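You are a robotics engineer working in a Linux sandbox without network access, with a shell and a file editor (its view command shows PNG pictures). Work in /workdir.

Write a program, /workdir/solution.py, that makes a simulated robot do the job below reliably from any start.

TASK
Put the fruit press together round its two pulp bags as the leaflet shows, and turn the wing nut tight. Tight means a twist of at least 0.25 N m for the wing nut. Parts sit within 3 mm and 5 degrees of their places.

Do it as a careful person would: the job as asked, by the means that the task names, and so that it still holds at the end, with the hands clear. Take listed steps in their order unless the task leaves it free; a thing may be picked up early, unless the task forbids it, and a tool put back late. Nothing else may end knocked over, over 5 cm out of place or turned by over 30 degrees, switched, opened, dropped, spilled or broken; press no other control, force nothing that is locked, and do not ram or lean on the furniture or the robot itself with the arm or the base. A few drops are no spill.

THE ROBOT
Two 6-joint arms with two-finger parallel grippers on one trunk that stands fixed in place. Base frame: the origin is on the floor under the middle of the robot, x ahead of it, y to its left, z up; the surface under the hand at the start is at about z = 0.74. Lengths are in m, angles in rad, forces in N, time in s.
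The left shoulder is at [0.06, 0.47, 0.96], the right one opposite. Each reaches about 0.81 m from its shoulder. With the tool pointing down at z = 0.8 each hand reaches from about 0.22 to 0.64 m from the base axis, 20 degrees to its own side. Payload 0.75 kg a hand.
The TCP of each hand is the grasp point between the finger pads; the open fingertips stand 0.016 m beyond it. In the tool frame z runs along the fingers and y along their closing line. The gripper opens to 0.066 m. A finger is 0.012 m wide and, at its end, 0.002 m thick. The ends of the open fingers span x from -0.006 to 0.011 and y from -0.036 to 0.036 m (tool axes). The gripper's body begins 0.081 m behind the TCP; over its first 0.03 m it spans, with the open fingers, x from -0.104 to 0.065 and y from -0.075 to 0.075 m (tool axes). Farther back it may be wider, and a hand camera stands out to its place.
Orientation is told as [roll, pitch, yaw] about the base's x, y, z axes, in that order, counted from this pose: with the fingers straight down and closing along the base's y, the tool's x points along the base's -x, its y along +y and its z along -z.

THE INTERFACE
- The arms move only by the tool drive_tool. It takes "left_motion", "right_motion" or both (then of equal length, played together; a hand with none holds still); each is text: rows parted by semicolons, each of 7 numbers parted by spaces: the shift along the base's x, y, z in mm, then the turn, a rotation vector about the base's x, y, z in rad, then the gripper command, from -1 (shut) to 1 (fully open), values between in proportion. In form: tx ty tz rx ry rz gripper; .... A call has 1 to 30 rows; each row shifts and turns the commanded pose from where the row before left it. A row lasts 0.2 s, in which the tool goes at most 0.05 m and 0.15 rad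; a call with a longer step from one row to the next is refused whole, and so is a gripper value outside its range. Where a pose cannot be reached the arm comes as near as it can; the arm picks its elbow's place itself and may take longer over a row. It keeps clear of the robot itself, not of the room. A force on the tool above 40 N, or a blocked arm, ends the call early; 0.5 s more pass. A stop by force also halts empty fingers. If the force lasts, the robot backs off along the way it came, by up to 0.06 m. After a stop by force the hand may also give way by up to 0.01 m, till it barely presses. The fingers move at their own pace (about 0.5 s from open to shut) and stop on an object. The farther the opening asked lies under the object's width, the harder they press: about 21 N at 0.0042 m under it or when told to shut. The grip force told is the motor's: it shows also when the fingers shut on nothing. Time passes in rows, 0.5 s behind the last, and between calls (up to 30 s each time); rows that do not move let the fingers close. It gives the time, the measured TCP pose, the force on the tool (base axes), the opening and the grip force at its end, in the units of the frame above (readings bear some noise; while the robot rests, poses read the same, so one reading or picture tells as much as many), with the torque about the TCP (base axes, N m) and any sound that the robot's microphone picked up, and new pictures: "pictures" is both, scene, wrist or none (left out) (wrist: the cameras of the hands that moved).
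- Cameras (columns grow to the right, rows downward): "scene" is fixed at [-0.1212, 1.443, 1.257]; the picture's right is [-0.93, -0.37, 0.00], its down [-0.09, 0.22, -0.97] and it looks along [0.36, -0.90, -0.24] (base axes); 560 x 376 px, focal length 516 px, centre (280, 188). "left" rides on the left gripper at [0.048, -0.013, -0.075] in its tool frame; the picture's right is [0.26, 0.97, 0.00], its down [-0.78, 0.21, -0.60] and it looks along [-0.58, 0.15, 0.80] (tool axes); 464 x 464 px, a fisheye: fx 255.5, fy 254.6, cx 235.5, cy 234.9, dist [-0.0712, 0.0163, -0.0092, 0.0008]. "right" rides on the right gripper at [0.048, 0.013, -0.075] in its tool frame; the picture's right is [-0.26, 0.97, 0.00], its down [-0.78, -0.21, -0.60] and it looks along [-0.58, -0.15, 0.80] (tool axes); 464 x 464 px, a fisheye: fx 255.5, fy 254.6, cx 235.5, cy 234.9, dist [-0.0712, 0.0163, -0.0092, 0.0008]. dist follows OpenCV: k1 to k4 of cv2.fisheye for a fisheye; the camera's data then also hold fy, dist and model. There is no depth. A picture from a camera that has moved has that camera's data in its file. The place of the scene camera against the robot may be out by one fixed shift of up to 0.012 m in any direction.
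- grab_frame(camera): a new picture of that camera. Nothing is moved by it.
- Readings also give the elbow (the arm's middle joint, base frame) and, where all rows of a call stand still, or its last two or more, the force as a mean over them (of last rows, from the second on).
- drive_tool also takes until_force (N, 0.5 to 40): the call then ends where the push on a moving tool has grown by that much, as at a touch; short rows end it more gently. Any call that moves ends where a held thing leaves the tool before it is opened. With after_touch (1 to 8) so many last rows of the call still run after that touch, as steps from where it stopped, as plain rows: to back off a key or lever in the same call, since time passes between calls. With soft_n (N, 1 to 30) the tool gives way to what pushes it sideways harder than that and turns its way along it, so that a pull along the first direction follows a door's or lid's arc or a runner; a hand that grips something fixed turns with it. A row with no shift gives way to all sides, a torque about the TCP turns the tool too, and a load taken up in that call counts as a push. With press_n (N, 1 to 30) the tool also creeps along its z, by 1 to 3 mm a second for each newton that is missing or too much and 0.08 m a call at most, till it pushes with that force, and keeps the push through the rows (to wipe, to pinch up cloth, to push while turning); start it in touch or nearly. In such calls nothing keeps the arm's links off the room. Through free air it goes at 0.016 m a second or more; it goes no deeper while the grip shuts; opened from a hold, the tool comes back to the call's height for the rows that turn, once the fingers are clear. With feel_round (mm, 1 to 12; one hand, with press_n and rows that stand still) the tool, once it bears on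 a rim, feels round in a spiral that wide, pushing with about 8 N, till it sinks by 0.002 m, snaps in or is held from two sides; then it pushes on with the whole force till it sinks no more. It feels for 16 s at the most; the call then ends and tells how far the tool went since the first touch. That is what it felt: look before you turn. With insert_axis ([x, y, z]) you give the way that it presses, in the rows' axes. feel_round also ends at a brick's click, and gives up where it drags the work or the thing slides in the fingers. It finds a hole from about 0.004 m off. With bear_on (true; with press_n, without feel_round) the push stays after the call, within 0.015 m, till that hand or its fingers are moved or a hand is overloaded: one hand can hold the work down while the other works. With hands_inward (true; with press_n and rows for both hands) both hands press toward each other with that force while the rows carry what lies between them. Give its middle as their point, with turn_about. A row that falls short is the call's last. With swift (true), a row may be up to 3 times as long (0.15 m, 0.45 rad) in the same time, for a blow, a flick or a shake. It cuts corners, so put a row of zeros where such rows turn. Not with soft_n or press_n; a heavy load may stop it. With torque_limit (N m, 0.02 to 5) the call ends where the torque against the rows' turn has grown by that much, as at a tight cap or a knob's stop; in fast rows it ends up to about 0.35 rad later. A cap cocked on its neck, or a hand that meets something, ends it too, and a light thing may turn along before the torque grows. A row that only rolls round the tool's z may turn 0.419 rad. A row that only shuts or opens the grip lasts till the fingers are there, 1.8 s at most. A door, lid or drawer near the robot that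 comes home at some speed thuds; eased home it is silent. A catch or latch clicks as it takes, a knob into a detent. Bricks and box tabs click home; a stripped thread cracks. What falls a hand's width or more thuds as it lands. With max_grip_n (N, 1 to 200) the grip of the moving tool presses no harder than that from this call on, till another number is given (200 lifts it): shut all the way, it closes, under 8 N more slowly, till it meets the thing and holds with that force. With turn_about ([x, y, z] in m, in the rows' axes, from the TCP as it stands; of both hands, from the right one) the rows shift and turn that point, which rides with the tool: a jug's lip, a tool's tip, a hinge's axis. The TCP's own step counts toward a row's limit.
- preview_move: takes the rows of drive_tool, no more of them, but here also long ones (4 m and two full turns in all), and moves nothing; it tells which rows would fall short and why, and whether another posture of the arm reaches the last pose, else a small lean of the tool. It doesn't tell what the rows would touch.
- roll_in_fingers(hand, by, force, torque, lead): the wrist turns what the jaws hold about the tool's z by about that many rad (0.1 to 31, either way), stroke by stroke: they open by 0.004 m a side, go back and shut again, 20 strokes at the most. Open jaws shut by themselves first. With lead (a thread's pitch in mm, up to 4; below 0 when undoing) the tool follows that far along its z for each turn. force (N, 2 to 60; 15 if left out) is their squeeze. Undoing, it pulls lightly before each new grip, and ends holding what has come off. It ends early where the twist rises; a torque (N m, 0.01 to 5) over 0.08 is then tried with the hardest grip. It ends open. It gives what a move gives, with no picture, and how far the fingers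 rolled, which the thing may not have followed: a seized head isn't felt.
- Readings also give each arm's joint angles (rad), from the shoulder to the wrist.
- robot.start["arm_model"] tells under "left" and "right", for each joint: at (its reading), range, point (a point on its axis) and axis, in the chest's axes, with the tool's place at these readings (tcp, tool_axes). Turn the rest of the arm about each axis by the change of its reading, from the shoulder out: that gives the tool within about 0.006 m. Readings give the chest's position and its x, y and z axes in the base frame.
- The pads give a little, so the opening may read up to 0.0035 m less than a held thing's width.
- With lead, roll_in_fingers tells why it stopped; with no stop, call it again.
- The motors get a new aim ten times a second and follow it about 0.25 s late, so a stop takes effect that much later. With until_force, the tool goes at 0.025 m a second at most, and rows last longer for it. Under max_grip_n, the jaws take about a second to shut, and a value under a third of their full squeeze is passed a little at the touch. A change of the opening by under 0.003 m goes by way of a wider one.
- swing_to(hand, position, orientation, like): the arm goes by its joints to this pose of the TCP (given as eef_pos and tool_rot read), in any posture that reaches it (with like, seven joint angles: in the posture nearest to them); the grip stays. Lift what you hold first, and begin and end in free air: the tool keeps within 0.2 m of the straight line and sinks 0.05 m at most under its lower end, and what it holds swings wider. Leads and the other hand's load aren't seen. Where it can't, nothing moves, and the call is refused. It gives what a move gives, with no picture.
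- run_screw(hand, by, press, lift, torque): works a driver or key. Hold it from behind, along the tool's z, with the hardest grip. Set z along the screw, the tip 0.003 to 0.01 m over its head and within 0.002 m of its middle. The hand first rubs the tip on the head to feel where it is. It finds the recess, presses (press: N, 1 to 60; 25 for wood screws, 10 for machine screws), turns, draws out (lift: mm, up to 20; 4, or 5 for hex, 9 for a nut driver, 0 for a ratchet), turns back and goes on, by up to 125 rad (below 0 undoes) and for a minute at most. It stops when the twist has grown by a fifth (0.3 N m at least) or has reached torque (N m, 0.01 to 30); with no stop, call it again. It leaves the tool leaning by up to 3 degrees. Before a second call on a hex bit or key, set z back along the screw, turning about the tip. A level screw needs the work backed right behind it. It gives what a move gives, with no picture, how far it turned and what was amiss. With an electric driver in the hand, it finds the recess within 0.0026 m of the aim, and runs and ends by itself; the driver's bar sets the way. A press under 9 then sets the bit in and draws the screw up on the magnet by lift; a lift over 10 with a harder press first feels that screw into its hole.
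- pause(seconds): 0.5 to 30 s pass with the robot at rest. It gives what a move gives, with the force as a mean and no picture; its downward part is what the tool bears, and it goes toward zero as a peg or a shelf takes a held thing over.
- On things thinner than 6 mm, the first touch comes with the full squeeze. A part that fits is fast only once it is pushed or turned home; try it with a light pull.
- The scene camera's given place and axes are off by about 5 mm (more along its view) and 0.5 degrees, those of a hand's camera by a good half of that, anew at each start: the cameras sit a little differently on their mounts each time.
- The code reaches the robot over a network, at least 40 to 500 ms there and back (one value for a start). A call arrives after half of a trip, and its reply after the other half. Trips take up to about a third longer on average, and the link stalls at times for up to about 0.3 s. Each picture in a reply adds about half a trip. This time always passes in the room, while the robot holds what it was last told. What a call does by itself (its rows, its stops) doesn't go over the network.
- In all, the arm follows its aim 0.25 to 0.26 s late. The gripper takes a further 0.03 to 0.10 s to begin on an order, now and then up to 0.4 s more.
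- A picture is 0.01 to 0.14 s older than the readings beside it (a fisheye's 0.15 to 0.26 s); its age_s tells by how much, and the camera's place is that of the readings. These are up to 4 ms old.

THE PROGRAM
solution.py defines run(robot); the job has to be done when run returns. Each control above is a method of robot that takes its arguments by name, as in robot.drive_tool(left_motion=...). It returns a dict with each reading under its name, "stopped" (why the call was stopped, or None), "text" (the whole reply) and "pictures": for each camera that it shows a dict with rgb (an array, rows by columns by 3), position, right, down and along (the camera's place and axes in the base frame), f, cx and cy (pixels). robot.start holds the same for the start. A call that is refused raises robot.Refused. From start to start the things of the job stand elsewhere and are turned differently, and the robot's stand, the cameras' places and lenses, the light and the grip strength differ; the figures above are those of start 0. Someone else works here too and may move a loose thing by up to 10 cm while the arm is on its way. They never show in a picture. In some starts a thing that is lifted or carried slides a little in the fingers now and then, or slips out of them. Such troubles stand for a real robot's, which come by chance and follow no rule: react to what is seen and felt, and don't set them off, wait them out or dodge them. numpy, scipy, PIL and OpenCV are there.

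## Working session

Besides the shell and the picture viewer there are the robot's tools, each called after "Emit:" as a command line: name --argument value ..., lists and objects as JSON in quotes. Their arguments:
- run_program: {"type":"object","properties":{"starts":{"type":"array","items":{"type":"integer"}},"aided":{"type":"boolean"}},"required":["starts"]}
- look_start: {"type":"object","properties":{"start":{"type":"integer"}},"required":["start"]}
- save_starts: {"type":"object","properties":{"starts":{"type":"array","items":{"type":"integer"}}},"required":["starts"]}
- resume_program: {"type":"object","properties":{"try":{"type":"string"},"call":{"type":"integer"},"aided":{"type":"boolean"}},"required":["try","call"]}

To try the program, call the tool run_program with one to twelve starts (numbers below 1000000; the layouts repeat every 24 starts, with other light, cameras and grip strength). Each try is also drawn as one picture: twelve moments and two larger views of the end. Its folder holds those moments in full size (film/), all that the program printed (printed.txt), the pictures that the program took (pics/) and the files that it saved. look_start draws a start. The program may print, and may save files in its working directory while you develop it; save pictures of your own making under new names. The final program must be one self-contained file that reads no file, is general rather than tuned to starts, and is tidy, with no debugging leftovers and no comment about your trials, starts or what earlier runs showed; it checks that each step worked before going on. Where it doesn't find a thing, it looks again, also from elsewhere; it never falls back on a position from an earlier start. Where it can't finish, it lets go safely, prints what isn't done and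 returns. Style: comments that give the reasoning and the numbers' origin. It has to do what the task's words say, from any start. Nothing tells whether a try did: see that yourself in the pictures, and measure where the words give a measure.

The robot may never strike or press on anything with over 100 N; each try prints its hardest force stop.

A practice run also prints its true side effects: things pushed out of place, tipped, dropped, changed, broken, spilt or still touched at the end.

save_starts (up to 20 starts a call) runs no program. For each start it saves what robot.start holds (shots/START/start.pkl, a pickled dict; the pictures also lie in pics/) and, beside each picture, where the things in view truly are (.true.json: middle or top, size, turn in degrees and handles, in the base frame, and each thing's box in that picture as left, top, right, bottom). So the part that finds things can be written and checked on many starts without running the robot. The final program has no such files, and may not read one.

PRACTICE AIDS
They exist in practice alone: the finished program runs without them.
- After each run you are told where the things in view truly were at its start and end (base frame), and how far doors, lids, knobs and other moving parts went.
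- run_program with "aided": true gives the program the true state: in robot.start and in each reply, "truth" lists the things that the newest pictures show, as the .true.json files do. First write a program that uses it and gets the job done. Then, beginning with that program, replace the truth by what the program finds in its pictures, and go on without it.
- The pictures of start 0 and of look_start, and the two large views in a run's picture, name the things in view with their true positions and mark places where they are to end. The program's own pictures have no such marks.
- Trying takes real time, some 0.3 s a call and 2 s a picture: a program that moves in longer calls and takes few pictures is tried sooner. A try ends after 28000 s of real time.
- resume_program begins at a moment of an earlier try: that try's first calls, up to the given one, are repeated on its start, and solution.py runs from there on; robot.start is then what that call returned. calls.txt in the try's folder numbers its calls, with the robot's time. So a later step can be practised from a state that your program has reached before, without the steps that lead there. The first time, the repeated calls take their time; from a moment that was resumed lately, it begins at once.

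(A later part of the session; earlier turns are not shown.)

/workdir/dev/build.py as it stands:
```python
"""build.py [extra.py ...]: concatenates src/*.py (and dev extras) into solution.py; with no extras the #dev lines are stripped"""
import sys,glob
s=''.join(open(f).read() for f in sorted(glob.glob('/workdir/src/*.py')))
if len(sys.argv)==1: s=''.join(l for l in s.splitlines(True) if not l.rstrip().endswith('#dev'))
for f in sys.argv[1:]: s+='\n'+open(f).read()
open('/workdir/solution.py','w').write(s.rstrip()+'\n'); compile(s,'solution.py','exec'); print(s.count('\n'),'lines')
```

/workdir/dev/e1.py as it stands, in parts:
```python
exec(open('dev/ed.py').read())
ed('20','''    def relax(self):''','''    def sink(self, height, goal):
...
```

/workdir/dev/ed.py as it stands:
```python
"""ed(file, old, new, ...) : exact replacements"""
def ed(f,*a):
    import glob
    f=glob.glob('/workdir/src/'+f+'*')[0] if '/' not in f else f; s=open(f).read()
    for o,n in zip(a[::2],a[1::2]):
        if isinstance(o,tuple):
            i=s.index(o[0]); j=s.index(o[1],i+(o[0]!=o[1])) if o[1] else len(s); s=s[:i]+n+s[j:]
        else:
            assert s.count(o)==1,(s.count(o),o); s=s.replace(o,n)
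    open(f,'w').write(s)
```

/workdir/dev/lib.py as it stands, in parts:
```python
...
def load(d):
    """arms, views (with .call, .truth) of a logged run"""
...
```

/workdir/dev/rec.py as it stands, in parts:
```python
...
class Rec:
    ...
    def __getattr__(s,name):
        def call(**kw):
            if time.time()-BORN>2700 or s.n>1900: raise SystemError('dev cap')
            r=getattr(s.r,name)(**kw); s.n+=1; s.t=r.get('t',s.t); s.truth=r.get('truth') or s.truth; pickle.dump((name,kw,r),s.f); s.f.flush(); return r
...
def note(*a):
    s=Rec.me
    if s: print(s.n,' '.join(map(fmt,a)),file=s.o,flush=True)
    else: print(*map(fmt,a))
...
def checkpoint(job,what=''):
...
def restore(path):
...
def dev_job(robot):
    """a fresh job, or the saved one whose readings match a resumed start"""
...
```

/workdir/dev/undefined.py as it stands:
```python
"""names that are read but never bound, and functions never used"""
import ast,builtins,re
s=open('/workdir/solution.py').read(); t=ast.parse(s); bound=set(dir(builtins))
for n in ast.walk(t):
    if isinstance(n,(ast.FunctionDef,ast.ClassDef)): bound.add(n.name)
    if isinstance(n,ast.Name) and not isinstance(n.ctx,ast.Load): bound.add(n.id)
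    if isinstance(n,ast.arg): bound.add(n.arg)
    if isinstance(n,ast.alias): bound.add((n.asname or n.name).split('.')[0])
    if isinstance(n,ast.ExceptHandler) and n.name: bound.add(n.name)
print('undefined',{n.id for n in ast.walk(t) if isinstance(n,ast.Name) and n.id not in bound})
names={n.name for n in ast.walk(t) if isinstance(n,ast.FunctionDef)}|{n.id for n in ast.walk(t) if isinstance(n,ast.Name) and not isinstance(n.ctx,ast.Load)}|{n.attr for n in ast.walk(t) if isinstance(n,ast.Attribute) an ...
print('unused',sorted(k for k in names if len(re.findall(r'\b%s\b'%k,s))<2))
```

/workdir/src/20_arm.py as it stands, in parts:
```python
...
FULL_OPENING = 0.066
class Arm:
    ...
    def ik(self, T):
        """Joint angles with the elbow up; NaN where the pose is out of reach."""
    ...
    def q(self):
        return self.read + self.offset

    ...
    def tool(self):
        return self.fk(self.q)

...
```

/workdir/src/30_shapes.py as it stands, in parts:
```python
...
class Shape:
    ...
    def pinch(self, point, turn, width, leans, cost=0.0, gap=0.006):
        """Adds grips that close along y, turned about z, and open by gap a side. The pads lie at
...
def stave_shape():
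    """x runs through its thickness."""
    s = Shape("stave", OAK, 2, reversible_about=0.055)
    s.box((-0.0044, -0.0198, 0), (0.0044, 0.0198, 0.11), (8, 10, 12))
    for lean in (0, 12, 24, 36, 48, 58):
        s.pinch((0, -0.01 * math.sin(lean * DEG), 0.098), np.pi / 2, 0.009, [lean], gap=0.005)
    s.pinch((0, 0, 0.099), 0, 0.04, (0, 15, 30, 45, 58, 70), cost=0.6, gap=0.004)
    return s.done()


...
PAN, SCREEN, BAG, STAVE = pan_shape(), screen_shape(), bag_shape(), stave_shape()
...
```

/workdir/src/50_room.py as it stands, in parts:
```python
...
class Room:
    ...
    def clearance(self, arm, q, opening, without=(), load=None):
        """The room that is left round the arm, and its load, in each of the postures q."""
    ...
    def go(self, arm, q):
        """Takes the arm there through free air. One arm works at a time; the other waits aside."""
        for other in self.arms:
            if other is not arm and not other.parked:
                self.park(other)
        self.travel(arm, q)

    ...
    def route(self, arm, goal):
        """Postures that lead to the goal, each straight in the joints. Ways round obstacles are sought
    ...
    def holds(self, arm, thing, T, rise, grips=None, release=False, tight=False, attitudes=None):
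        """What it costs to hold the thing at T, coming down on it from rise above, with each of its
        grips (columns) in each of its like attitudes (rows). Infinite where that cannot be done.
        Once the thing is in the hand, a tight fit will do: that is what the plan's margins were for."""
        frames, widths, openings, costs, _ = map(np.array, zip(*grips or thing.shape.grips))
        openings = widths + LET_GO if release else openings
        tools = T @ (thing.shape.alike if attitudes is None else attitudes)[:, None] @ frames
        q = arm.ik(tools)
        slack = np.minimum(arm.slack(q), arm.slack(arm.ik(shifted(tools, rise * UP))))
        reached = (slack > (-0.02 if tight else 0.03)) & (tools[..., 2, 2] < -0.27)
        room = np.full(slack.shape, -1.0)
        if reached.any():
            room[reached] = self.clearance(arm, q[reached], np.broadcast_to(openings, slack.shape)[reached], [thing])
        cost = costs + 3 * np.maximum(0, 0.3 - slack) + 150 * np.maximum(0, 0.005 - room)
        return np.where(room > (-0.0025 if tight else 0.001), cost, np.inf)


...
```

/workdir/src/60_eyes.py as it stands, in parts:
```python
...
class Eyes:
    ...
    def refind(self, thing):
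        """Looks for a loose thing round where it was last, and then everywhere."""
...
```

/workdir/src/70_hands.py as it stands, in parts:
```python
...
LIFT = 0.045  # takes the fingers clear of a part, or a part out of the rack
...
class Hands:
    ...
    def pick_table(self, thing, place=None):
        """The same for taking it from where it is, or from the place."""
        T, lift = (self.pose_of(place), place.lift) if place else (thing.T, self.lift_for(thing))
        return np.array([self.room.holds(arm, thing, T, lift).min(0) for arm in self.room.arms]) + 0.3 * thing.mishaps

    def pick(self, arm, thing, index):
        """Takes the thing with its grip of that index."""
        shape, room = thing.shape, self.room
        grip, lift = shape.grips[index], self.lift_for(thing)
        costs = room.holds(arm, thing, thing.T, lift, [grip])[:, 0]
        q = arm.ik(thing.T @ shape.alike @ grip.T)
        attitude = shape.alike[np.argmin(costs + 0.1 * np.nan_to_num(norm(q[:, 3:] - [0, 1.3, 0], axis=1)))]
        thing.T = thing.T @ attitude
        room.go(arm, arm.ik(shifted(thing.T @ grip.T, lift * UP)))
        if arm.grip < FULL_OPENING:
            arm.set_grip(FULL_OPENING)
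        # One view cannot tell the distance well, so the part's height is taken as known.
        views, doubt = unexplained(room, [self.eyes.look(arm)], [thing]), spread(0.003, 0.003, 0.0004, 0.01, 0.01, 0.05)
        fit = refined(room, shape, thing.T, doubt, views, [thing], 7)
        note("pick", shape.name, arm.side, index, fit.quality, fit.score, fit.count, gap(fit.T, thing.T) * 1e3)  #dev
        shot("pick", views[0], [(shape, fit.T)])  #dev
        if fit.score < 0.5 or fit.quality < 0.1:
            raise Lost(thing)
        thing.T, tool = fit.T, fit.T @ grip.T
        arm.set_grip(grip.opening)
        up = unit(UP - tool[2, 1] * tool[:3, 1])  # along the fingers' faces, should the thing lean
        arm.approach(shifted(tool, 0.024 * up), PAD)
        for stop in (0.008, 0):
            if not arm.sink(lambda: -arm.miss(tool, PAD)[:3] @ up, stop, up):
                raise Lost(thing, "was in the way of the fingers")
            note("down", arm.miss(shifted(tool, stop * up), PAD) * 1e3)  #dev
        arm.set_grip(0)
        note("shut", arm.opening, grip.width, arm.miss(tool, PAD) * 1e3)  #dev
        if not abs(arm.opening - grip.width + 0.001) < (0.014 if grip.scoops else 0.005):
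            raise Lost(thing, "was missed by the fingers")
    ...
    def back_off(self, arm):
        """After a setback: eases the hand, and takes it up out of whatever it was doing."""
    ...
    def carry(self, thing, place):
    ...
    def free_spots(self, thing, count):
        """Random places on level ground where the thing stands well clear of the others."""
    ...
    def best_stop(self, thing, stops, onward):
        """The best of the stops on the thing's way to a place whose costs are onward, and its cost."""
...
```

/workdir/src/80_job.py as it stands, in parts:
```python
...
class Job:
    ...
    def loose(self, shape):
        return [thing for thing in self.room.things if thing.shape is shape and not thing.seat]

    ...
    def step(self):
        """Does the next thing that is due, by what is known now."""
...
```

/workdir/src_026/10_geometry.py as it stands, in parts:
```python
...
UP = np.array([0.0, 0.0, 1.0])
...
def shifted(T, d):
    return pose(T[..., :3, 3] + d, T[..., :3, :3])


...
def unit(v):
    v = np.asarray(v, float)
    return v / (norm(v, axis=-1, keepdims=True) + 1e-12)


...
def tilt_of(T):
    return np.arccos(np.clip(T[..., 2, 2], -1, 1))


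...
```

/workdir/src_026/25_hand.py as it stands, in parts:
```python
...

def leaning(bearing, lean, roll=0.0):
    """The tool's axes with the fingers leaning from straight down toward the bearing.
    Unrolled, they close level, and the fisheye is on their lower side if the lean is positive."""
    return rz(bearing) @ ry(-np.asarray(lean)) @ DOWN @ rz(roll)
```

View /workdir/v/a.png

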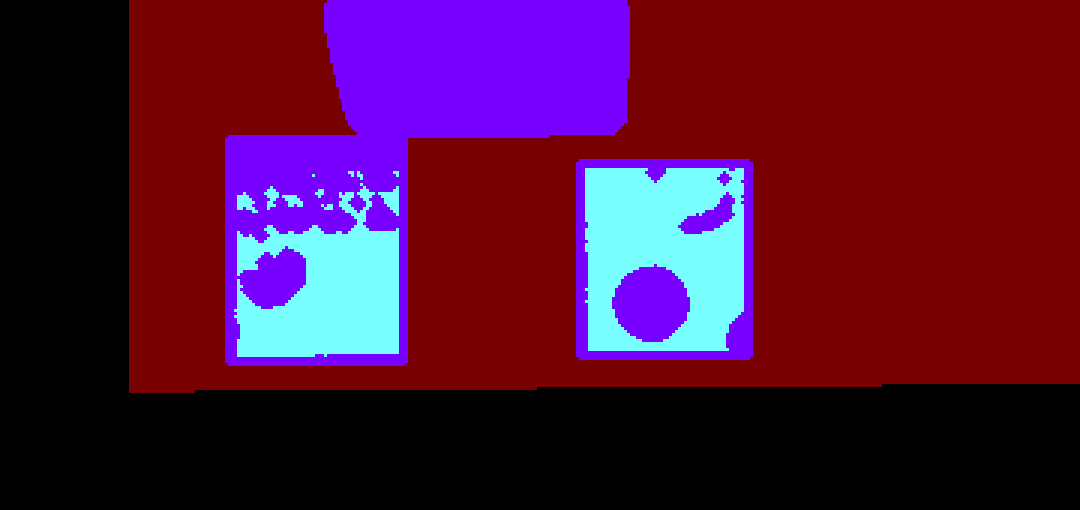

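```bash
cd /workdir; python - <<'E'
exec(open('dev/ed.py').read())
ed('30','''cost=0.6, gap=0.004)
''','''cost=0.6, gap=0.004)
    s.pinch((0, 0, 0.08), 0, 0.04, [70], cost=2.5, gap=0.004)  # for one that has fallen over
''')
E
sed -i 's/>2700 or s.n>1900/>4500 or s.n>2600/' dev/rec.py
cat > dev/x6.py <<'E'
def run(robot):
    job=dev_job(robot); h=job.hands; room=job.room
    try:
        job.step(); checkpoint(job,'stock')
        for k in range(3):
            bags=[b for b in job.loose(BAG) if abs(b.T[2,2])<.7]
            note('bags',[(b.middle,tilt_of(b.T),b.T[:3,0],h.pick_table(b).min(1),h.pick_table(b).argmin(1)) for b in job.loose(BAG)])
            if not bags: break
            try:
                if bags[0].lost: job.refind(bags[0]); continue
                stops=h.free_spots(bags[0],400); stop,cost=h.best_stop(bags[0],stops,np.zeros_like(h.pick_table(bags[0]))); note('stop',cost)
                h.carry(bags[0],stop)
            except Trouble as t:
                note('TROUBLE',t)
                for arm in room.arms: h.back_off(arm)
    except Exception as e:
        note(traceback.format_exc()); print('FAILED',Rec.me.n,repr(e))
E
python dev/build.py dev/rec.py dev/x6.py; python dev/t21.py | tail -8; python dev/undefined.py
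```

```text
2354 lines
left 33 0 1.52 down -0.94 slack 0.3 room [-0.0089]
left 34 0 1.82 down -0.94 slack 0.3 room [-0.0061]
left 35 0 2.12 down -0.94 slack 0.31 room [-0.0032]
left 36 0 3.42 down -0.94 slack 0.33 room [-0.0027]
left 37 0 3.72 down -0.94 slack 0.33 room [-0.0011]
left 38 0 4.02 down -0.94 slack 0.34 room [-0.0009]
[4.3273 2.5806    inf    inf    inf    inf    inf    inf    inf    inf    inf    inf    inf 2.7743    inf    inf    inf    inf    inf    inf    inf    inf    inf    inf]
[0.74 0.74 0.74] [0.74 0.74 0.74]
undefined set()
unused ['__add__', '__getattr__']
```

Emit:
run_program --starts '[15]' --aided true

```text
start 15: the program ran to its end; ended at 293 s after 120 calls; force stops 1, the hardest at 40 N; side effects: none; picture: runs/029_start15/film.png
truly, at the start (base frame, m): press pan middle [0.525, 0.017, 0.84], turned 83.0 degrees; drain screen middle [0.411, -0.225, 0.761], turned 83.0 degrees; pulp bag middle [0.479, 0.528, 0.765], turned 165.0 degrees; pulp bag middle [0.526, 0.237, 0.79], turned -91.0 degrees; stave middle [0.64, 0.418, 0.805], turned -90.0 degrees; stave middle [0.64, 0.346, 0.805], turned -90.0 degrees; stave middle [0.64, 0.274, 0.805], turned -90.0 degrees; stave middle [0.64, 0.202, 0.805], turned -90.0 degrees; stave middle [0.575, 0.418, 0.805], turned -90.0 degrees; stave middle [0.575, 0.346, 0.805], turned -90.0 degrees; stave middle [0.575, 0.274, 0.805], turned -90.0 degrees; stave middle [0.575, 0.202, 0.805], turned -90.0 degrees; basket hoop middle [0.574, -0.277, 0.77], turned -97.0 degrees; pressing plate middle [0.372, -0.363, 0.775], turned 52.0 degrees; thrust washer middle [0.325, 0.419, 0.743], turned 16.0 degrees; wing nut middle [0.394, 0.315, 0.768], turned 29.0 degrees
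truly, at the end (base frame, m): press pan middle [0.525, 0.017, 0.84], turned 83.0 degrees; drain screen middle [0.411, -0.225, 0.761], turned 83.0 degrees; pulp bag middle [0.486, 0.539, 0.78], turned -9.0 degrees; pulp bag middle [0.526, 0.237, 0.79], turned -91.0 degrees; stave middle [0.64, 0.418, 0.805], turned -90.0 degrees; stave middle [0.64, 0.346, 0.805], turned -90.0 degrees; stave middle [0.64, 0.274, 0.805], turned -90.0 degrees; stave middle [0.64, 0.202, 0.805], turned -90.0 degrees; stave middle [0.575, 0.418, 0.805], turned -90.0 degrees; stave middle [0.575, 0.346, 0.805], turned -90.0 degrees; stave middle [0.575, 0.274, 0.805], turned -90.0 degrees; stave middle [0.575, 0.202, 0.805], turned -90.0 degrees; basket hoop middle [0.574, -0.277, 0.77], turned -97.0 degrees; pressing plate middle [0.372, -0.363, 0.775], turned 52.0 degrees; thrust washer middle [0.325, 0.419, 0.743], turned 16.0 degrees; wing nut middle [0.394, 0.315, 0.768], turned 29.0 degrees
```

```bash
cd /workdir; cat runs/029_start15/notes.txt | cut -c1-260 | tail -50; cat runs/029_start15/printed.txt
```

```text
43 pan 0.787 789 [-3.0 11.0 5.8 12.8 5.5 -173.7]
46 pan 0.777 811 [-5.8 -0.3 -1.0 28.3 -1.7 18.7]
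49 pan 0.806 803 [2.6 -2.9 -0.6 -3.1 -0.1 -6.6]
52 pan 0.815 799 [1.2 -0.5 0.1 -0.7 -7.9 0.4]
54 pan 0.821 800 [0.3 -0.3 0.3 -4.7 -1.5 -1.5]
56 pan 0.807 800 [0.5 0.8 0.9 3.5 -0.9 2.1]
59 pan 0.799 815 [5.4 -7.5 2.6 -8.9 -26.3 -13.1]
61 pan 0.81 821 [0.8 -1.2 0.9 -4.3 2.3 -0.7]
63 pan 0.796 810 [1.6 -1.5 -1.0 4.2 -2.2 1.0]
66 pan 0.762 809 [0.0 -2.0 -0.4 2.2 8.0 -3.2]
68 pan 0.777 810 [-0.7 -1.2 -0.4 3.2 -6.1 1.9]
70 pan 0.793 797 [0.7 0.3 -1.0 2.6 1.8 2.0]
70 stock ((stave 0.581) (stave 0.569) (stave 0.459) (stave 0.449) (p bag 0.572) (p bag 0.333)) (stave)
82 stock ((stave 0.515) (stave 0.551) (stave 0.476) (stave 0.528) (p bag 0.521) (stave 0.588) (stave 0.579) (stave 0.58) (p bag 0.282)) ()
84 stock ((stave 0.51) (stave 0.563) (stave 0.532) (p bag 0.541) (stave 0.545) (stave 0.583) (stave 0.58) (stave 0.483) (p bag 0.516)) ()
84 checkpoint stock t 209.2 cpu 43.9 MB 284
84 bags (([0.524 0.240 0.789] 0.0247 [1.000 -0.015 0.025] [1.5 inf] [26.0 0.0]) ([0.474 0.532 0.764] 1.6 [-0.011 0.009 1.000] [5.0 inf] [38.0 0.0]))
84 stop 9.0
87 pick pulp bag left 38 0.408 0.706 72 [0.1 0.6 0.4 4.1 -3.3 6.0]
87    true pick [4.9 -3.0 -0.9] yaw 0 tilt 90 90.1
89 stopped stopped in row 4 (left hand): the force on the tool passed its limit at 40 N (the readings are from after the stop); the commanded pose is now the measured one 0.0602
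89 TROUBLE the left arm stopped (stopped in row 4 (left hand): the force on the tool passed its limit at 40 N (the readings are from after the stop); the commanded pose is now the measured one)
92 bags (([0.524 0.240 0.789] 0.0247 [1.000 -0.015 0.025] [1.5 inf] [26.0 0.0]) ([0.474 0.532 0.765] 1.6 [-0.015 0.005 1.000] [4.9 inf] [77.0 0.0]))
92 stop 8.9
95 pick pulp bag left 77 0.523 0.794 86 [-2.1 -1.6 -0.1 11.0 -2.7 -9.2]
95    true pick [5.7 -5.1 -1.2] yaw 0 tilt 90 89.4
97 miss [-1.2 2.7 3.1 -9.6 5.1 2.8]
98 miss [-1.4 0.7 1.7 -12.9 8.1 8.6]
99 miss [-1.0 -0.8 0.8 -9.7 8.3 4.7]
100 miss [1.2 0.6 2.5 -5.1 -1.2 3.0]
102 down [0.3 -1.8 1.7 -5.1 -9.6 -0.2]
103 down [0.5 -1.7 1.7 -6.9 -9.1 -2.5]
104 shut 0.047 0.046 [0.9 -1.1 0.5 -2.3 -7.2 -0.5]
105 scooped 0.0403 0.153
106 held  0.731 0.763 97 2.9 [-1.9 -0.2 1.8 23.8 -28.9 -11.2]
106    true held [7.2 -3.9 -0.7] yaw 0 tilt 71 69.2
106 put pulp bag left False 0 0
110 held  0.732 0.755 97 2.9 [-0.1 -0.4 0.1 8.3 4.7 -3.1]
110    true held [3.8 -3.5 -0.9] yaw 0 tilt 2 0.7
111 miss [-1.5 1.7 -2.3 -0.2 2.1 -0.3]
112 miss [-0.3 1.1 0.2 -1.4 -3.8 2.7]
113 miss [-1.1 0.7 0.6 -2.8 -0.5 2.6]
114 miss [-1.0 0.6 0.7 -2.8 -0.4 2.6]
117 push 3.5 3.3 (-1.9 0.5 8.6)
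117 caught -0.002 [0.7 -1.6 -1.3 -6.1 -1.8 0.4] (-1.9 0.5 8.6)
120 bags (([0.524 0.240 0.789] 0.0247 [1.000 -0.015 0.025] [1.5 inf] [26.0 0.0]) ([0.484 0.542 0.780] 0 [0.180 0.984 0.000] [0.0 inf] [45.0 0.0]))
```

View /workdir/runs/029_start15/film.png

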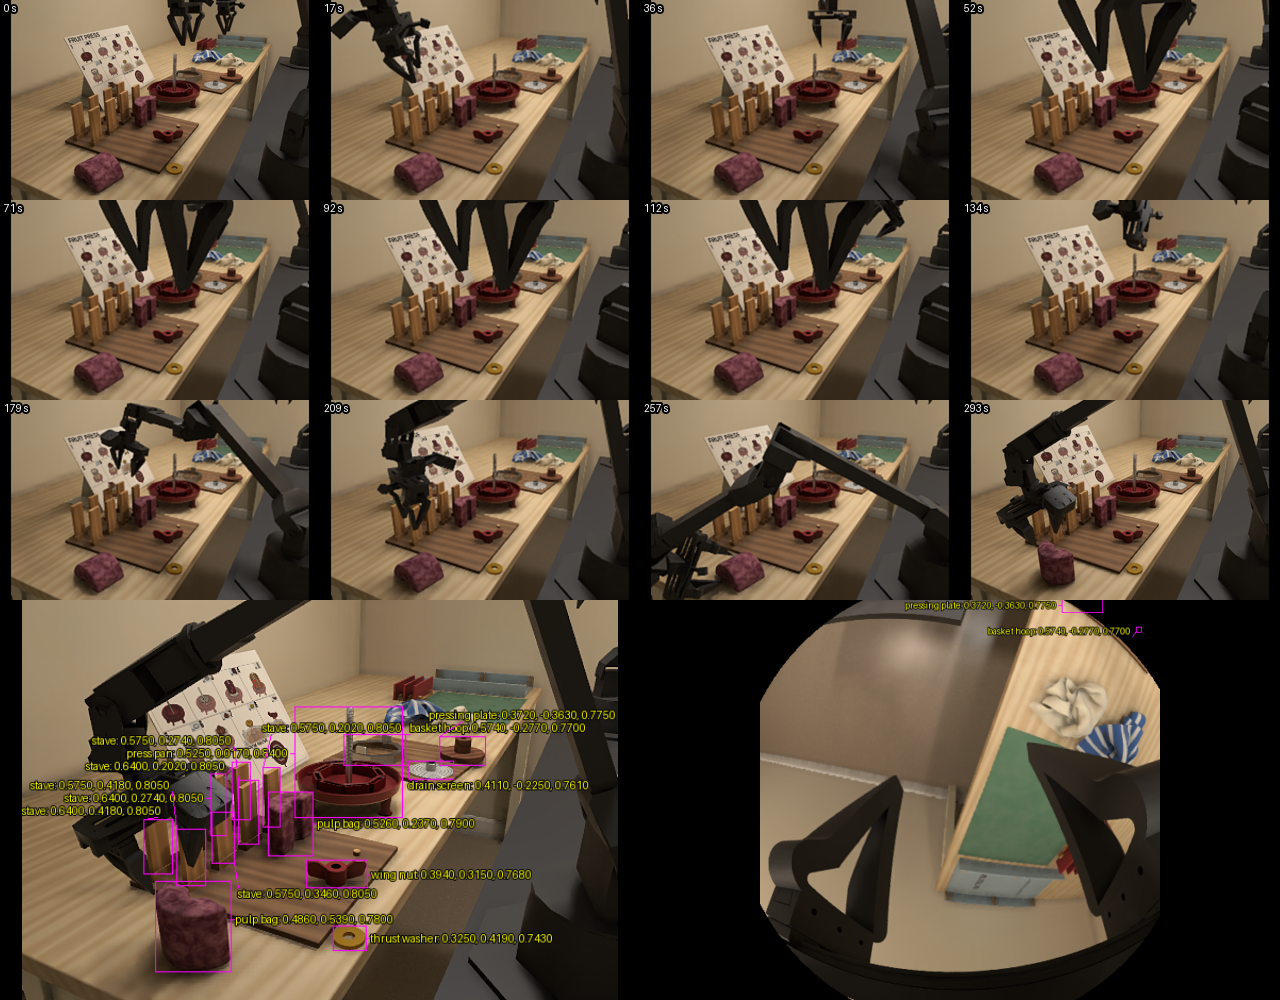

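```bash
cd /workdir; cat src/20_arm.py | sed -n 60,218p; python - <<'E'
import pickle,numpy as np
f=open('runs/029_start15/log.pkl','rb'); L=[]
while True:
    try: L.append(pickle.load(f))
    except EOFError: break
for i in list(range(85,93))+list(range(93,99)):
    n,kw,r=L[i]; print(i,n,{k:(v if len(str(v))<300 else str(v)[:300]) for k,v in kw.items()},r.get('left_eef_pos'),r.get('left_tool_rot'),r.get('left_force'),r.get('left_opening'),r.get('left_joint angles'))
E
```

```text
        waist, shoulder = np.arctan2(y, x), np.arctan2(np.hypot(x, y), z) - rise - kink
        M = (rz(waist) @ ry(shoulder + elbow - np.pi / 2)).swapaxes(-1, -2) @ T[..., :3, :3] @ FLANGE.T
        return np.stack([waist, shoulder, elbow, np.arctan2(M[..., 1, 0], -M[..., 2, 0]),
                         np.arccos(np.clip(M[..., 0, 0], -1, 1)),
                         np.arctan2(M[..., 0, 1], M[..., 0, 2])], -1)

    @staticmethod
    def slack(q):
        """How far the nearest joint is from the end of its range; below 0 if out of reach."""
        return np.nan_to_num(np.minimum(q - LOWEST, HIGHEST - q).min(-1), nan=-1.0)

    @property
    def q(self):
        return self.read + self.offset

    @property
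    def tool(self):
        return self.fk(self.q)

    def take(self, reply):
        """Notes a reply's readings. The pose is read more finely than the joint angles are."""
        turn = Rotation.from_euler("xyz", reply[self.side + "_tool_rot"]).as_matrix()
        self.read = self.ik(pose(reply[self.side + "_eef_pos"], turn @ DOWN))
        self.opening = reply[self.side + "_opening"]
        self.reply = reply

    def friction(self, q):
        """A joint rests within sag +- play of its aim and moves only at the edge of that band.
        Both grow with the arm's reach at the shoulder (measured as reading minus command)."""
        reach = norm((self.fk(q)[:3, 3] - self.shoulder)[:2])
        return (np.array([0, 0.003 + 0.036 * reach, 0.009, 0, 0.002, 0]),
                np.array([0.0035, 0.006 + 0.011 * reach, 0.0075, 0.001, 0.002, 0.001]))

    def sync(self):
        """Rows only add to the command, so swing_to sets it to a known pose, in free air."""
        aim = np.clip(self.read - self.friction(self.read)[0], LOWEST - 0.1, HIGHEST + 0.03)
        T = self.fk(aim)
        with contextlib.suppress(self.robot.Refused):  # then the guess has to do for one more move
            self.take(self.robot.swing_to(
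                hand=self.side, position=T[:3, 3].tolist(), like=list(self.reply[self.side + "_joint angles"]),
                orientation=Rotation.from_matrix(T[:3, :3] @ DOWN).as_euler("xyz").tolist()))
            self.aim, self.aim_is_guess, self.plan = aim, False, self.q

    def drive(self, aims, pace=1.0, rest=0, **options):
        """Takes the command through the aims, straight in the joints; pace 1 is the top speed."""
        steps = []
        for aim in aims:
            for count in itertools.count(1):
                T = self.fk(np.linspace(self.aim, aim, count + 1))
                rows = gap(T[1:], T[:-1])
                if (norm(rows[:, :3], axis=1).max() < 0.048 * pace
                        and norm(rows[:, 3:], axis=1).max() < 0.145 * pace
                        and np.abs(aim - self.aim).max() < 0.2 * count):
                    break
            steps.append(rows)
            self.aim = aim
        steps = np.vstack(steps + [np.zeros((rest, 6))]) * [1000, 1000, 1000, 1, 1, 1]
        jaws = 2 * self.grip / FULL_OPENING - 1
        rows = [" ".join("%.6f" % v for v in (*step, jaws)) for step in steps]
        for first in range(0, len(rows), 30):
            motion = {self.side + "_motion": ";".join(rows[first:first + 30])}
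            try:
                self.take(self.robot.drive_tool(**motion, **options))
            except self.robot.Refused as refusal:
                self.lose_aim()
                raise Trouble("the %s arm refused a move (%s)" % (self.side, refusal)) from refusal
            stopped = self.reply["stopped"] or "out of reach" in self.reply["text"] and "out of reach"
            if stopped:
                self.lose_aim()
                note("stopped", stopped, self.opening)  #dev
            if self.load and self.opening < 0.6 * self.load_width:
                (thing, held), self.load = self.load, None
                thing.T = self.tool @ held
                raise Lost(thing, "slipped out of the fingers")
            if stopped and "feel_round" not in options:  # feeling is meant to end in a stop
                raise Trouble("the %s arm stopped (%s)" % (self.side, stopped))

    def move(self, path, pace=1.0, rest=0, **options):
        """Follows the joint angles in path; each joint that has to move is led by its play."""
        aims = []
        for q in path:
            sag, play = self.friction(q)
            step = q - self.plan
            aims.append(q - self.offset - sag + np.sign(step) * (np.abs(step) > 0.001) * play)
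            self.plan = q
        self.drive(aims, pace, rest, **options)

    def slide(self, shift, pace=0.4, rest=1):
        """Shifts the tool along a line, as far as the arm reaches."""
        shares = np.linspace(0, 1, 2 + int(norm(shift) / 0.015))[1:]
        path = self.ik(shifted(self.fk(self.plan), np.outer(shares, shift)))
        self.move(path[np.cumprod(self.slack(path) > -0.05) > 0], pace, rest)

    def sink(self, height, goal, up=UP):
        """Lowers the tool till height() reads the goal; tells whether it got there. Friction may leave
        it some millimetres short, but then it follows a further push, which it does not if it is blocked."""
        self.slide((goal - height()) * up, 0.25)
        for _ in range(3):
            before = height()
            if before < goal + 0.0025:
                break
            self.slide(-min(before - goal, 0.004) * up, 0.25)
            note("push", (before - goal) * 1e3, (height() - goal) * 1e3, self.reply[self.side + "_force"])  #dev
            if height() > before - 0.0012:
                break
        return height() < goal + 0.003

    def relax(self):
        """Takes the strain off the joints, which friction then holds where they are."""
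        self.plan = self.q
        self.drive([self.read - self.friction(self.read)[0]], rest=1)

    def feel(self, force=4):
        """Lets the robot feel for the way in below, and follow it down till the load sinks no more."""
        self.drive([], rest=1, press_n=force, feel_round=7, insert_axis=[0, 0, -1])
        self.lose_aim()

    def lose_aim(self):
        self.aim, self.aim_is_guess, self.plan = self.read - self.friction(self.read)[0], True, self.q

    def miss(self, goal, point):
        """How far a point that rides with the tool, and the tool's axes, are from their goal."""
        return gap(goal @ pose(point), self.tool @ pose(point))

    def settle(self, goal, point, tolerance=0.0012):
        """Trims the tool onto the goal by its readings. The wrist does most of it, having the least
        play. Each trim leaves some of the miss, because every move ends about 0.8 mm off by chance."""
        for gain in (0.85, 0.6, 0.5, 0.5):
            miss = self.miss(goal, point)
            note("miss", miss * 1e3)  #dev
            if norm(miss[:2]) < tolerance and abs(miss[2]) < 0.0025 and norm(miss[3:]) < 0.02:
                break
            tool, centres, axes = self.links(self.q)
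            J = np.hstack([np.cross(axes, apply(tool, point) - centres), axes]).T
            freedom = spread(0.002, 0.003, 0.003, 0.008, 0.008, 0.008)
            leeway = spread(0.0003, 0.0003, 0.0005, 0.01, 0.01, 0.004)
            self.move([self.plan + gain * freedom @ J.T @ np.linalg.solve(J @ freedom @ J.T + leeway, miss)], rest=1)

    def approach(self, goal, point, tolerance=0.0012):
        """A short, straight move through free air, which ends trimmed."""
        start = self.fk(self.plan)
        way = gap(goal, self.tool)
        count = 1 + int(max(norm(way[:3]) / 0.015, norm(way[3:]) / 0.1))
        path = self.ik(nudged(start, np.outer(np.arange(1, count + 1) / count, way)))
        if np.isnan(path).any():
            raise NoWay("the %s arm cannot reach that far" % self.side)
        self.move(path, 0.4, rest=1)
        self.settle(goal, point, tolerance)

    def roll(self, angle):
        """Rolls the hand clockwise, and tells the twist that its motor then bears."""
        self.move([self.plan + [0, 0, 0, 0, 0, angle]], rest=2)
        return -np.dot(self.reply[self.side + "_wrist_torque"], self.tool[:3, 2])

    def set_grip(self, opening, **options):
        self.grip = min(opening, FULL_OPENING)
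        self.drive([], rest=1, **options)


85 drive_tool {'left_motion': '-0.246706 0.642799 -3.599340 -0.024553 0.017401 0.126766 1.000000;-0.239205 0.590867 -3.532773 -0.022826 0.019269 0.126632 1.000000;-0.229268 0.542910 -3.464628 -0.021152 0.021188 0.126422 1.000000;-0.217066 0.499039 -3.395036 -0.019532 0.023155 0.126137 1.000000;-0.202772 0.459356 -3.324133 -0.0179'} [0.4804, 0.5443, 0.8302] [0.384, 0.67, 1.779] [-8.8, -4.9, 1.7] 0.0659 [-0.407, 0.787, 0.0, 1.325, 0.515, 1.609, 1.1]
86 drive_tool {'left_motion': '0.257003 0.987157 -1.455970 -0.000408 0.081278 0.090814 1.000000;0.252924 1.061062 -1.398829 -0.000616 0.083127 0.088598 1.000000;0.245542 1.137760 -1.343789 -0.000880 0.084922 0.086330 1.000000;0.234715 1.217059 -1.290937 -0.001199 0.086661 0.084013 1.000000;0.220308 1.298756 -1.240355 -0.001568 0.'} [0.4878, 0.5541, 0.8234] [1.023, 0.049, 2.871] [-3.5, -5.2, 5.5] 0.0656 [-0.49, 0.944, 0.0, 1.192, 0.707, 1.775, 2.21]
87 grab_frame {'camera': 'left'} None None None None None
88 drive_tool {'left_motion': '0.000000 0.000000 0.000000 0.000000 0.000000 0.000000 1.000000'} [0.4878, 0.5542, 0.8234] [1.023, 0.049, 2.871] [-4.4, -4.5, 4.9] 0.0654 [-0.49, 0.944, 0.0, 1.192, 0.707, 1.775, 2.211]
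89 drive_tool {'left_motion': '-0.459797 7.702722 -12.110684 0.002211 0.005025 0.001627 1.000000;-0.200637 7.498216 -11.885517 0.001099 0.005852 0.003787 1.000000;-0.202788 7.491590 -11.873101 0.001076 0.005843 0.003825 1.000000;0.000000 0.000000 0.000000 0.000000 0.000000 0.000000 1.000000'} [0.4895, 0.5647, 0.8122] [1.063, 0.049, 2.863] [9.3, 5.0, -5.8] 0.0602 [-0.508, 1.016, 0.0, 1.11, 0.714, 1.829, 2.204]
90 drive_tool {'left_motion': '0.000000 0.000000 0.000000 0.000000 0.000000 0.000000 1.000000;0.000000 0.000000 0.000000 0.000000 0.000000 0.000000 1.000000'} [0.4893, 0.5645, 0.8143] [1.063, 0.051, 2.862] [10.7, 6.4, -4.9] 0.0659 [-0.508, 1.011, 0.0, 1.112, 0.716, 1.831, 2.206]
91 drive_tool {'left_motion': '0.000000 0.000000 0.000000 0.000000 0.000000 0.000000 1.000000'} [0.4893, 0.5644, 0.8144] [1.063, 0.051, 2.862] [9.9, 6.4, -5.2] 0.0659 [-0.508, 1.011, 0.0, 1.114, 0.716, 1.831, 2.206]
92 drive_tool {'left_motion': '-0.780727 -0.581571 15.135027 -0.000497 -0.001406 0.000127 1.000000;-0.248082 -0.197708 11.282801 -0.000202 -0.000044 0.000272 1.000000;-0.246134 -0.200218 11.285608 -0.000219 -0.000045 0.000286 1.000000;-0.244271 -0.202787 11.288523 -0.000236 -0.000047 0.000299 1.000000;0.000000 0.000000 0.000000 0'} [0.4901, 0.564, 0.8626] [1.059, 0.049, 2.866] [7.6, 5.3, -5.0] 0.0659 [-0.508, 0.913, 0.0, 1.129, 0.731, 1.888, 2.265]
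93 swing_to {'hand': 'left', 'position': [0.4937564488854114, 0.5659383092464032, 0.8716965420455618], 'like': [-0.508, 0.913, 0.0, 1.129, 0.731, 1.888, 2.265], 'orientation': [1.0378493484061957, 0.06937794919859774, 2.865947762037348]} [0.49, 0.564, 0.8626] [1.058, 0.047, 2.864] [-2.5, -1.0, 0.3] 0.0659 [-0.508, 0.913, 0.0, 1.129, 0.731, 1.887, 2.265]
94 drive_tool {'left_motion': '-0.074211 -0.474251 -2.008713 -0.025144 -0.108815 -0.065562 1.000000;-0.084644 -0.475415 -2.008102 -0.025101 -0.108763 -0.065676 1.000000;-0.095080 -0.476563 -2.007432 -0.025059 -0.108708 -0.065791 1.000000;-0.105519 -0.477693 -2.006703 -0.025020 -0.108653 -0.065907 1.000000;-0.115960 -0.478806 -2.0'} [0.4849, 0.5561, 0.8229] [-1.033, -0.021, -0.253] [-1.8, 0.9, 9.3] 0.0646 [-0.497, 0.944, 0.0, 1.199, 0.709, 1.782, -0.908]
95 grab_frame {'camera': 'left'} None None None None None
96 drive_tool {'left_motion': '0.000000 0.000000 0.000000 0.000000 0.000000 0.000000 1.000000'} [0.485, 0.5561, 0.8229] [-1.033, -0.023, -0.253] [-2.3, 0.3, 10.0] 0.0646 [-0.497, 0.944, 0.0, 1.199, 0.709, 1.782, -0.908]
97 drive_tool {'left_motion': '4.808509 10.323838 -8.929455 0.011522 -0.016562 0.000826 1.000000;2.213794 5.531459 -11.321466 0.005779 -0.004335 -0.005020 1.000000;1.924999 5.421452 -11.055311 0.004427 -0.003303 -0.006062 1.000000;0.000000 0.000000 0.000000 0.000000 0.000000 0.000000 1.000000'} [0.4926, 0.5697, 0.7858] [-1.003, -0.034, -0.272] [-7.8, -5.1, 3.6] 0.0659 [-0.506, 1.056, 0.0, 1.087, 0.675, 1.768, -0.939]
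98 drive_tool {'left_motion': '2.038038 3.844529 11.802850 0.011733 -0.013696 0.001531 1.000000;0.000000 0.000000 0.000000 0.000000 0.000000 0.000000 1.000000'} [0.4929, 0.5717, 0.7872] [-0.999, -0.036, -0.278] [-4.1, -2.5, -2.9] 0.0659 [-0.508, 1.056, 0.0, 1.08, 0.67, 1.773, -0.941]
```

```bash
cd /workdir; python - <<'E'
exec(open('dev/ed.py').read())
ed('25','''def leaning(''','''def way_out(tool):
    """The way in which open fingers come off a part: upward along their faces, should these lean."""
    return unit(UP - tool[..., 2, 1, None] * tool[..., :3, 1])


def leaning(''')
ed('50','''arm.ik(shifted(tools, rise * UP))))''','''arm.ik(shifted(tools, rise * (UP if release else way_out(tools))))))''')
ed('70','''        room.go(arm, arm.ik(shifted(thing.T @ grip.T, lift * UP)))
''','''        room.go(arm, arm.ik(shifted(thing.T @ grip.T, lift * way_out(thing.T @ grip.T))))
''','''        up = unit(UP - tool[2, 1] * tool[:3, 1])  # along the fingers' faces, should the thing lean
''','''        up = way_out(tool)
''')
E
grep -n "def unit" -A3 src/10_geometry.py; grep -n "def shifted" -A8 src/10_geometry.py; python dev/build.py dev/rec.py dev/x3.py; python dev/undefined.py; python - <<'E'
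exec(open('/workdir/dev/lib.py').read())
job=restore('/workdir/runs/029_start15/state_84.pkl'); H=job.hands; room=job.room
for t in room.things[1:]: print(t.shape.name,H.pick_table(t).min(1))
b=[b for b in job.loose(BAG) if abs(b.T[2,2])<.7][0]; arm=room.arms[0]
for i in (38,77):
    g=BAG.grips[i]; c=room.holds(arm,b,b.T,LIFT,[g])[:,0]; tool=b.T@BAG.alike[c.argmin()]@g.T; q=arm.ik(shifted(tool,LIFT*way_out(tool)))
    print(c,way_out(tool),room.clearance(arm,q[None],FULL_OPENING),len(room.route(arm,q)))
E
```

```text
74:def unit(v):
75-    v = np.asarray(v, float)
76-    return v / (norm(v, axis=-1, keepdims=True) + 1e-12)
77-
59:def shifted(T, d):
60-    return pose(T[..., :3, 3] + d, T[..., :3, :3])
61-
62-
63-def nudged(T, x):
64-    """T shifted by x[:3] and turned by x[3:] about its own origin, both in the outer axes."""
65-    return pose(T[..., :3, 3] + x[..., :3], rot(x[..., 3:]) @ T[..., :3, :3])
66-
67-
2347 lines
undefined set()
unused ['__add__', '__getattr__']
stave [0.0028    inf]
stave [0.3202    inf]
stave [0.0028    inf]
stave [0.7117    inf]
pulp bag [1.518   inf]
pressing plate [   inf 0.0028]
drain screen [  inf 0.018]
basket hoop [   inf 0.0028]
wing nut [0.018   inf]
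thrust washer [0.6517    inf]
stave [0.1943    inf]
stave [0.0028    inf]
stave [0.0028    inf]
stave [0.593   inf]
pulp bag [5.1391    inf]
[   inf 5.1391] [0.2436 0.8342 0.4948] [0.0241] 1
[   inf 5.1912] [0.2436 0.8342 0.4948] [0.0241] 1
```

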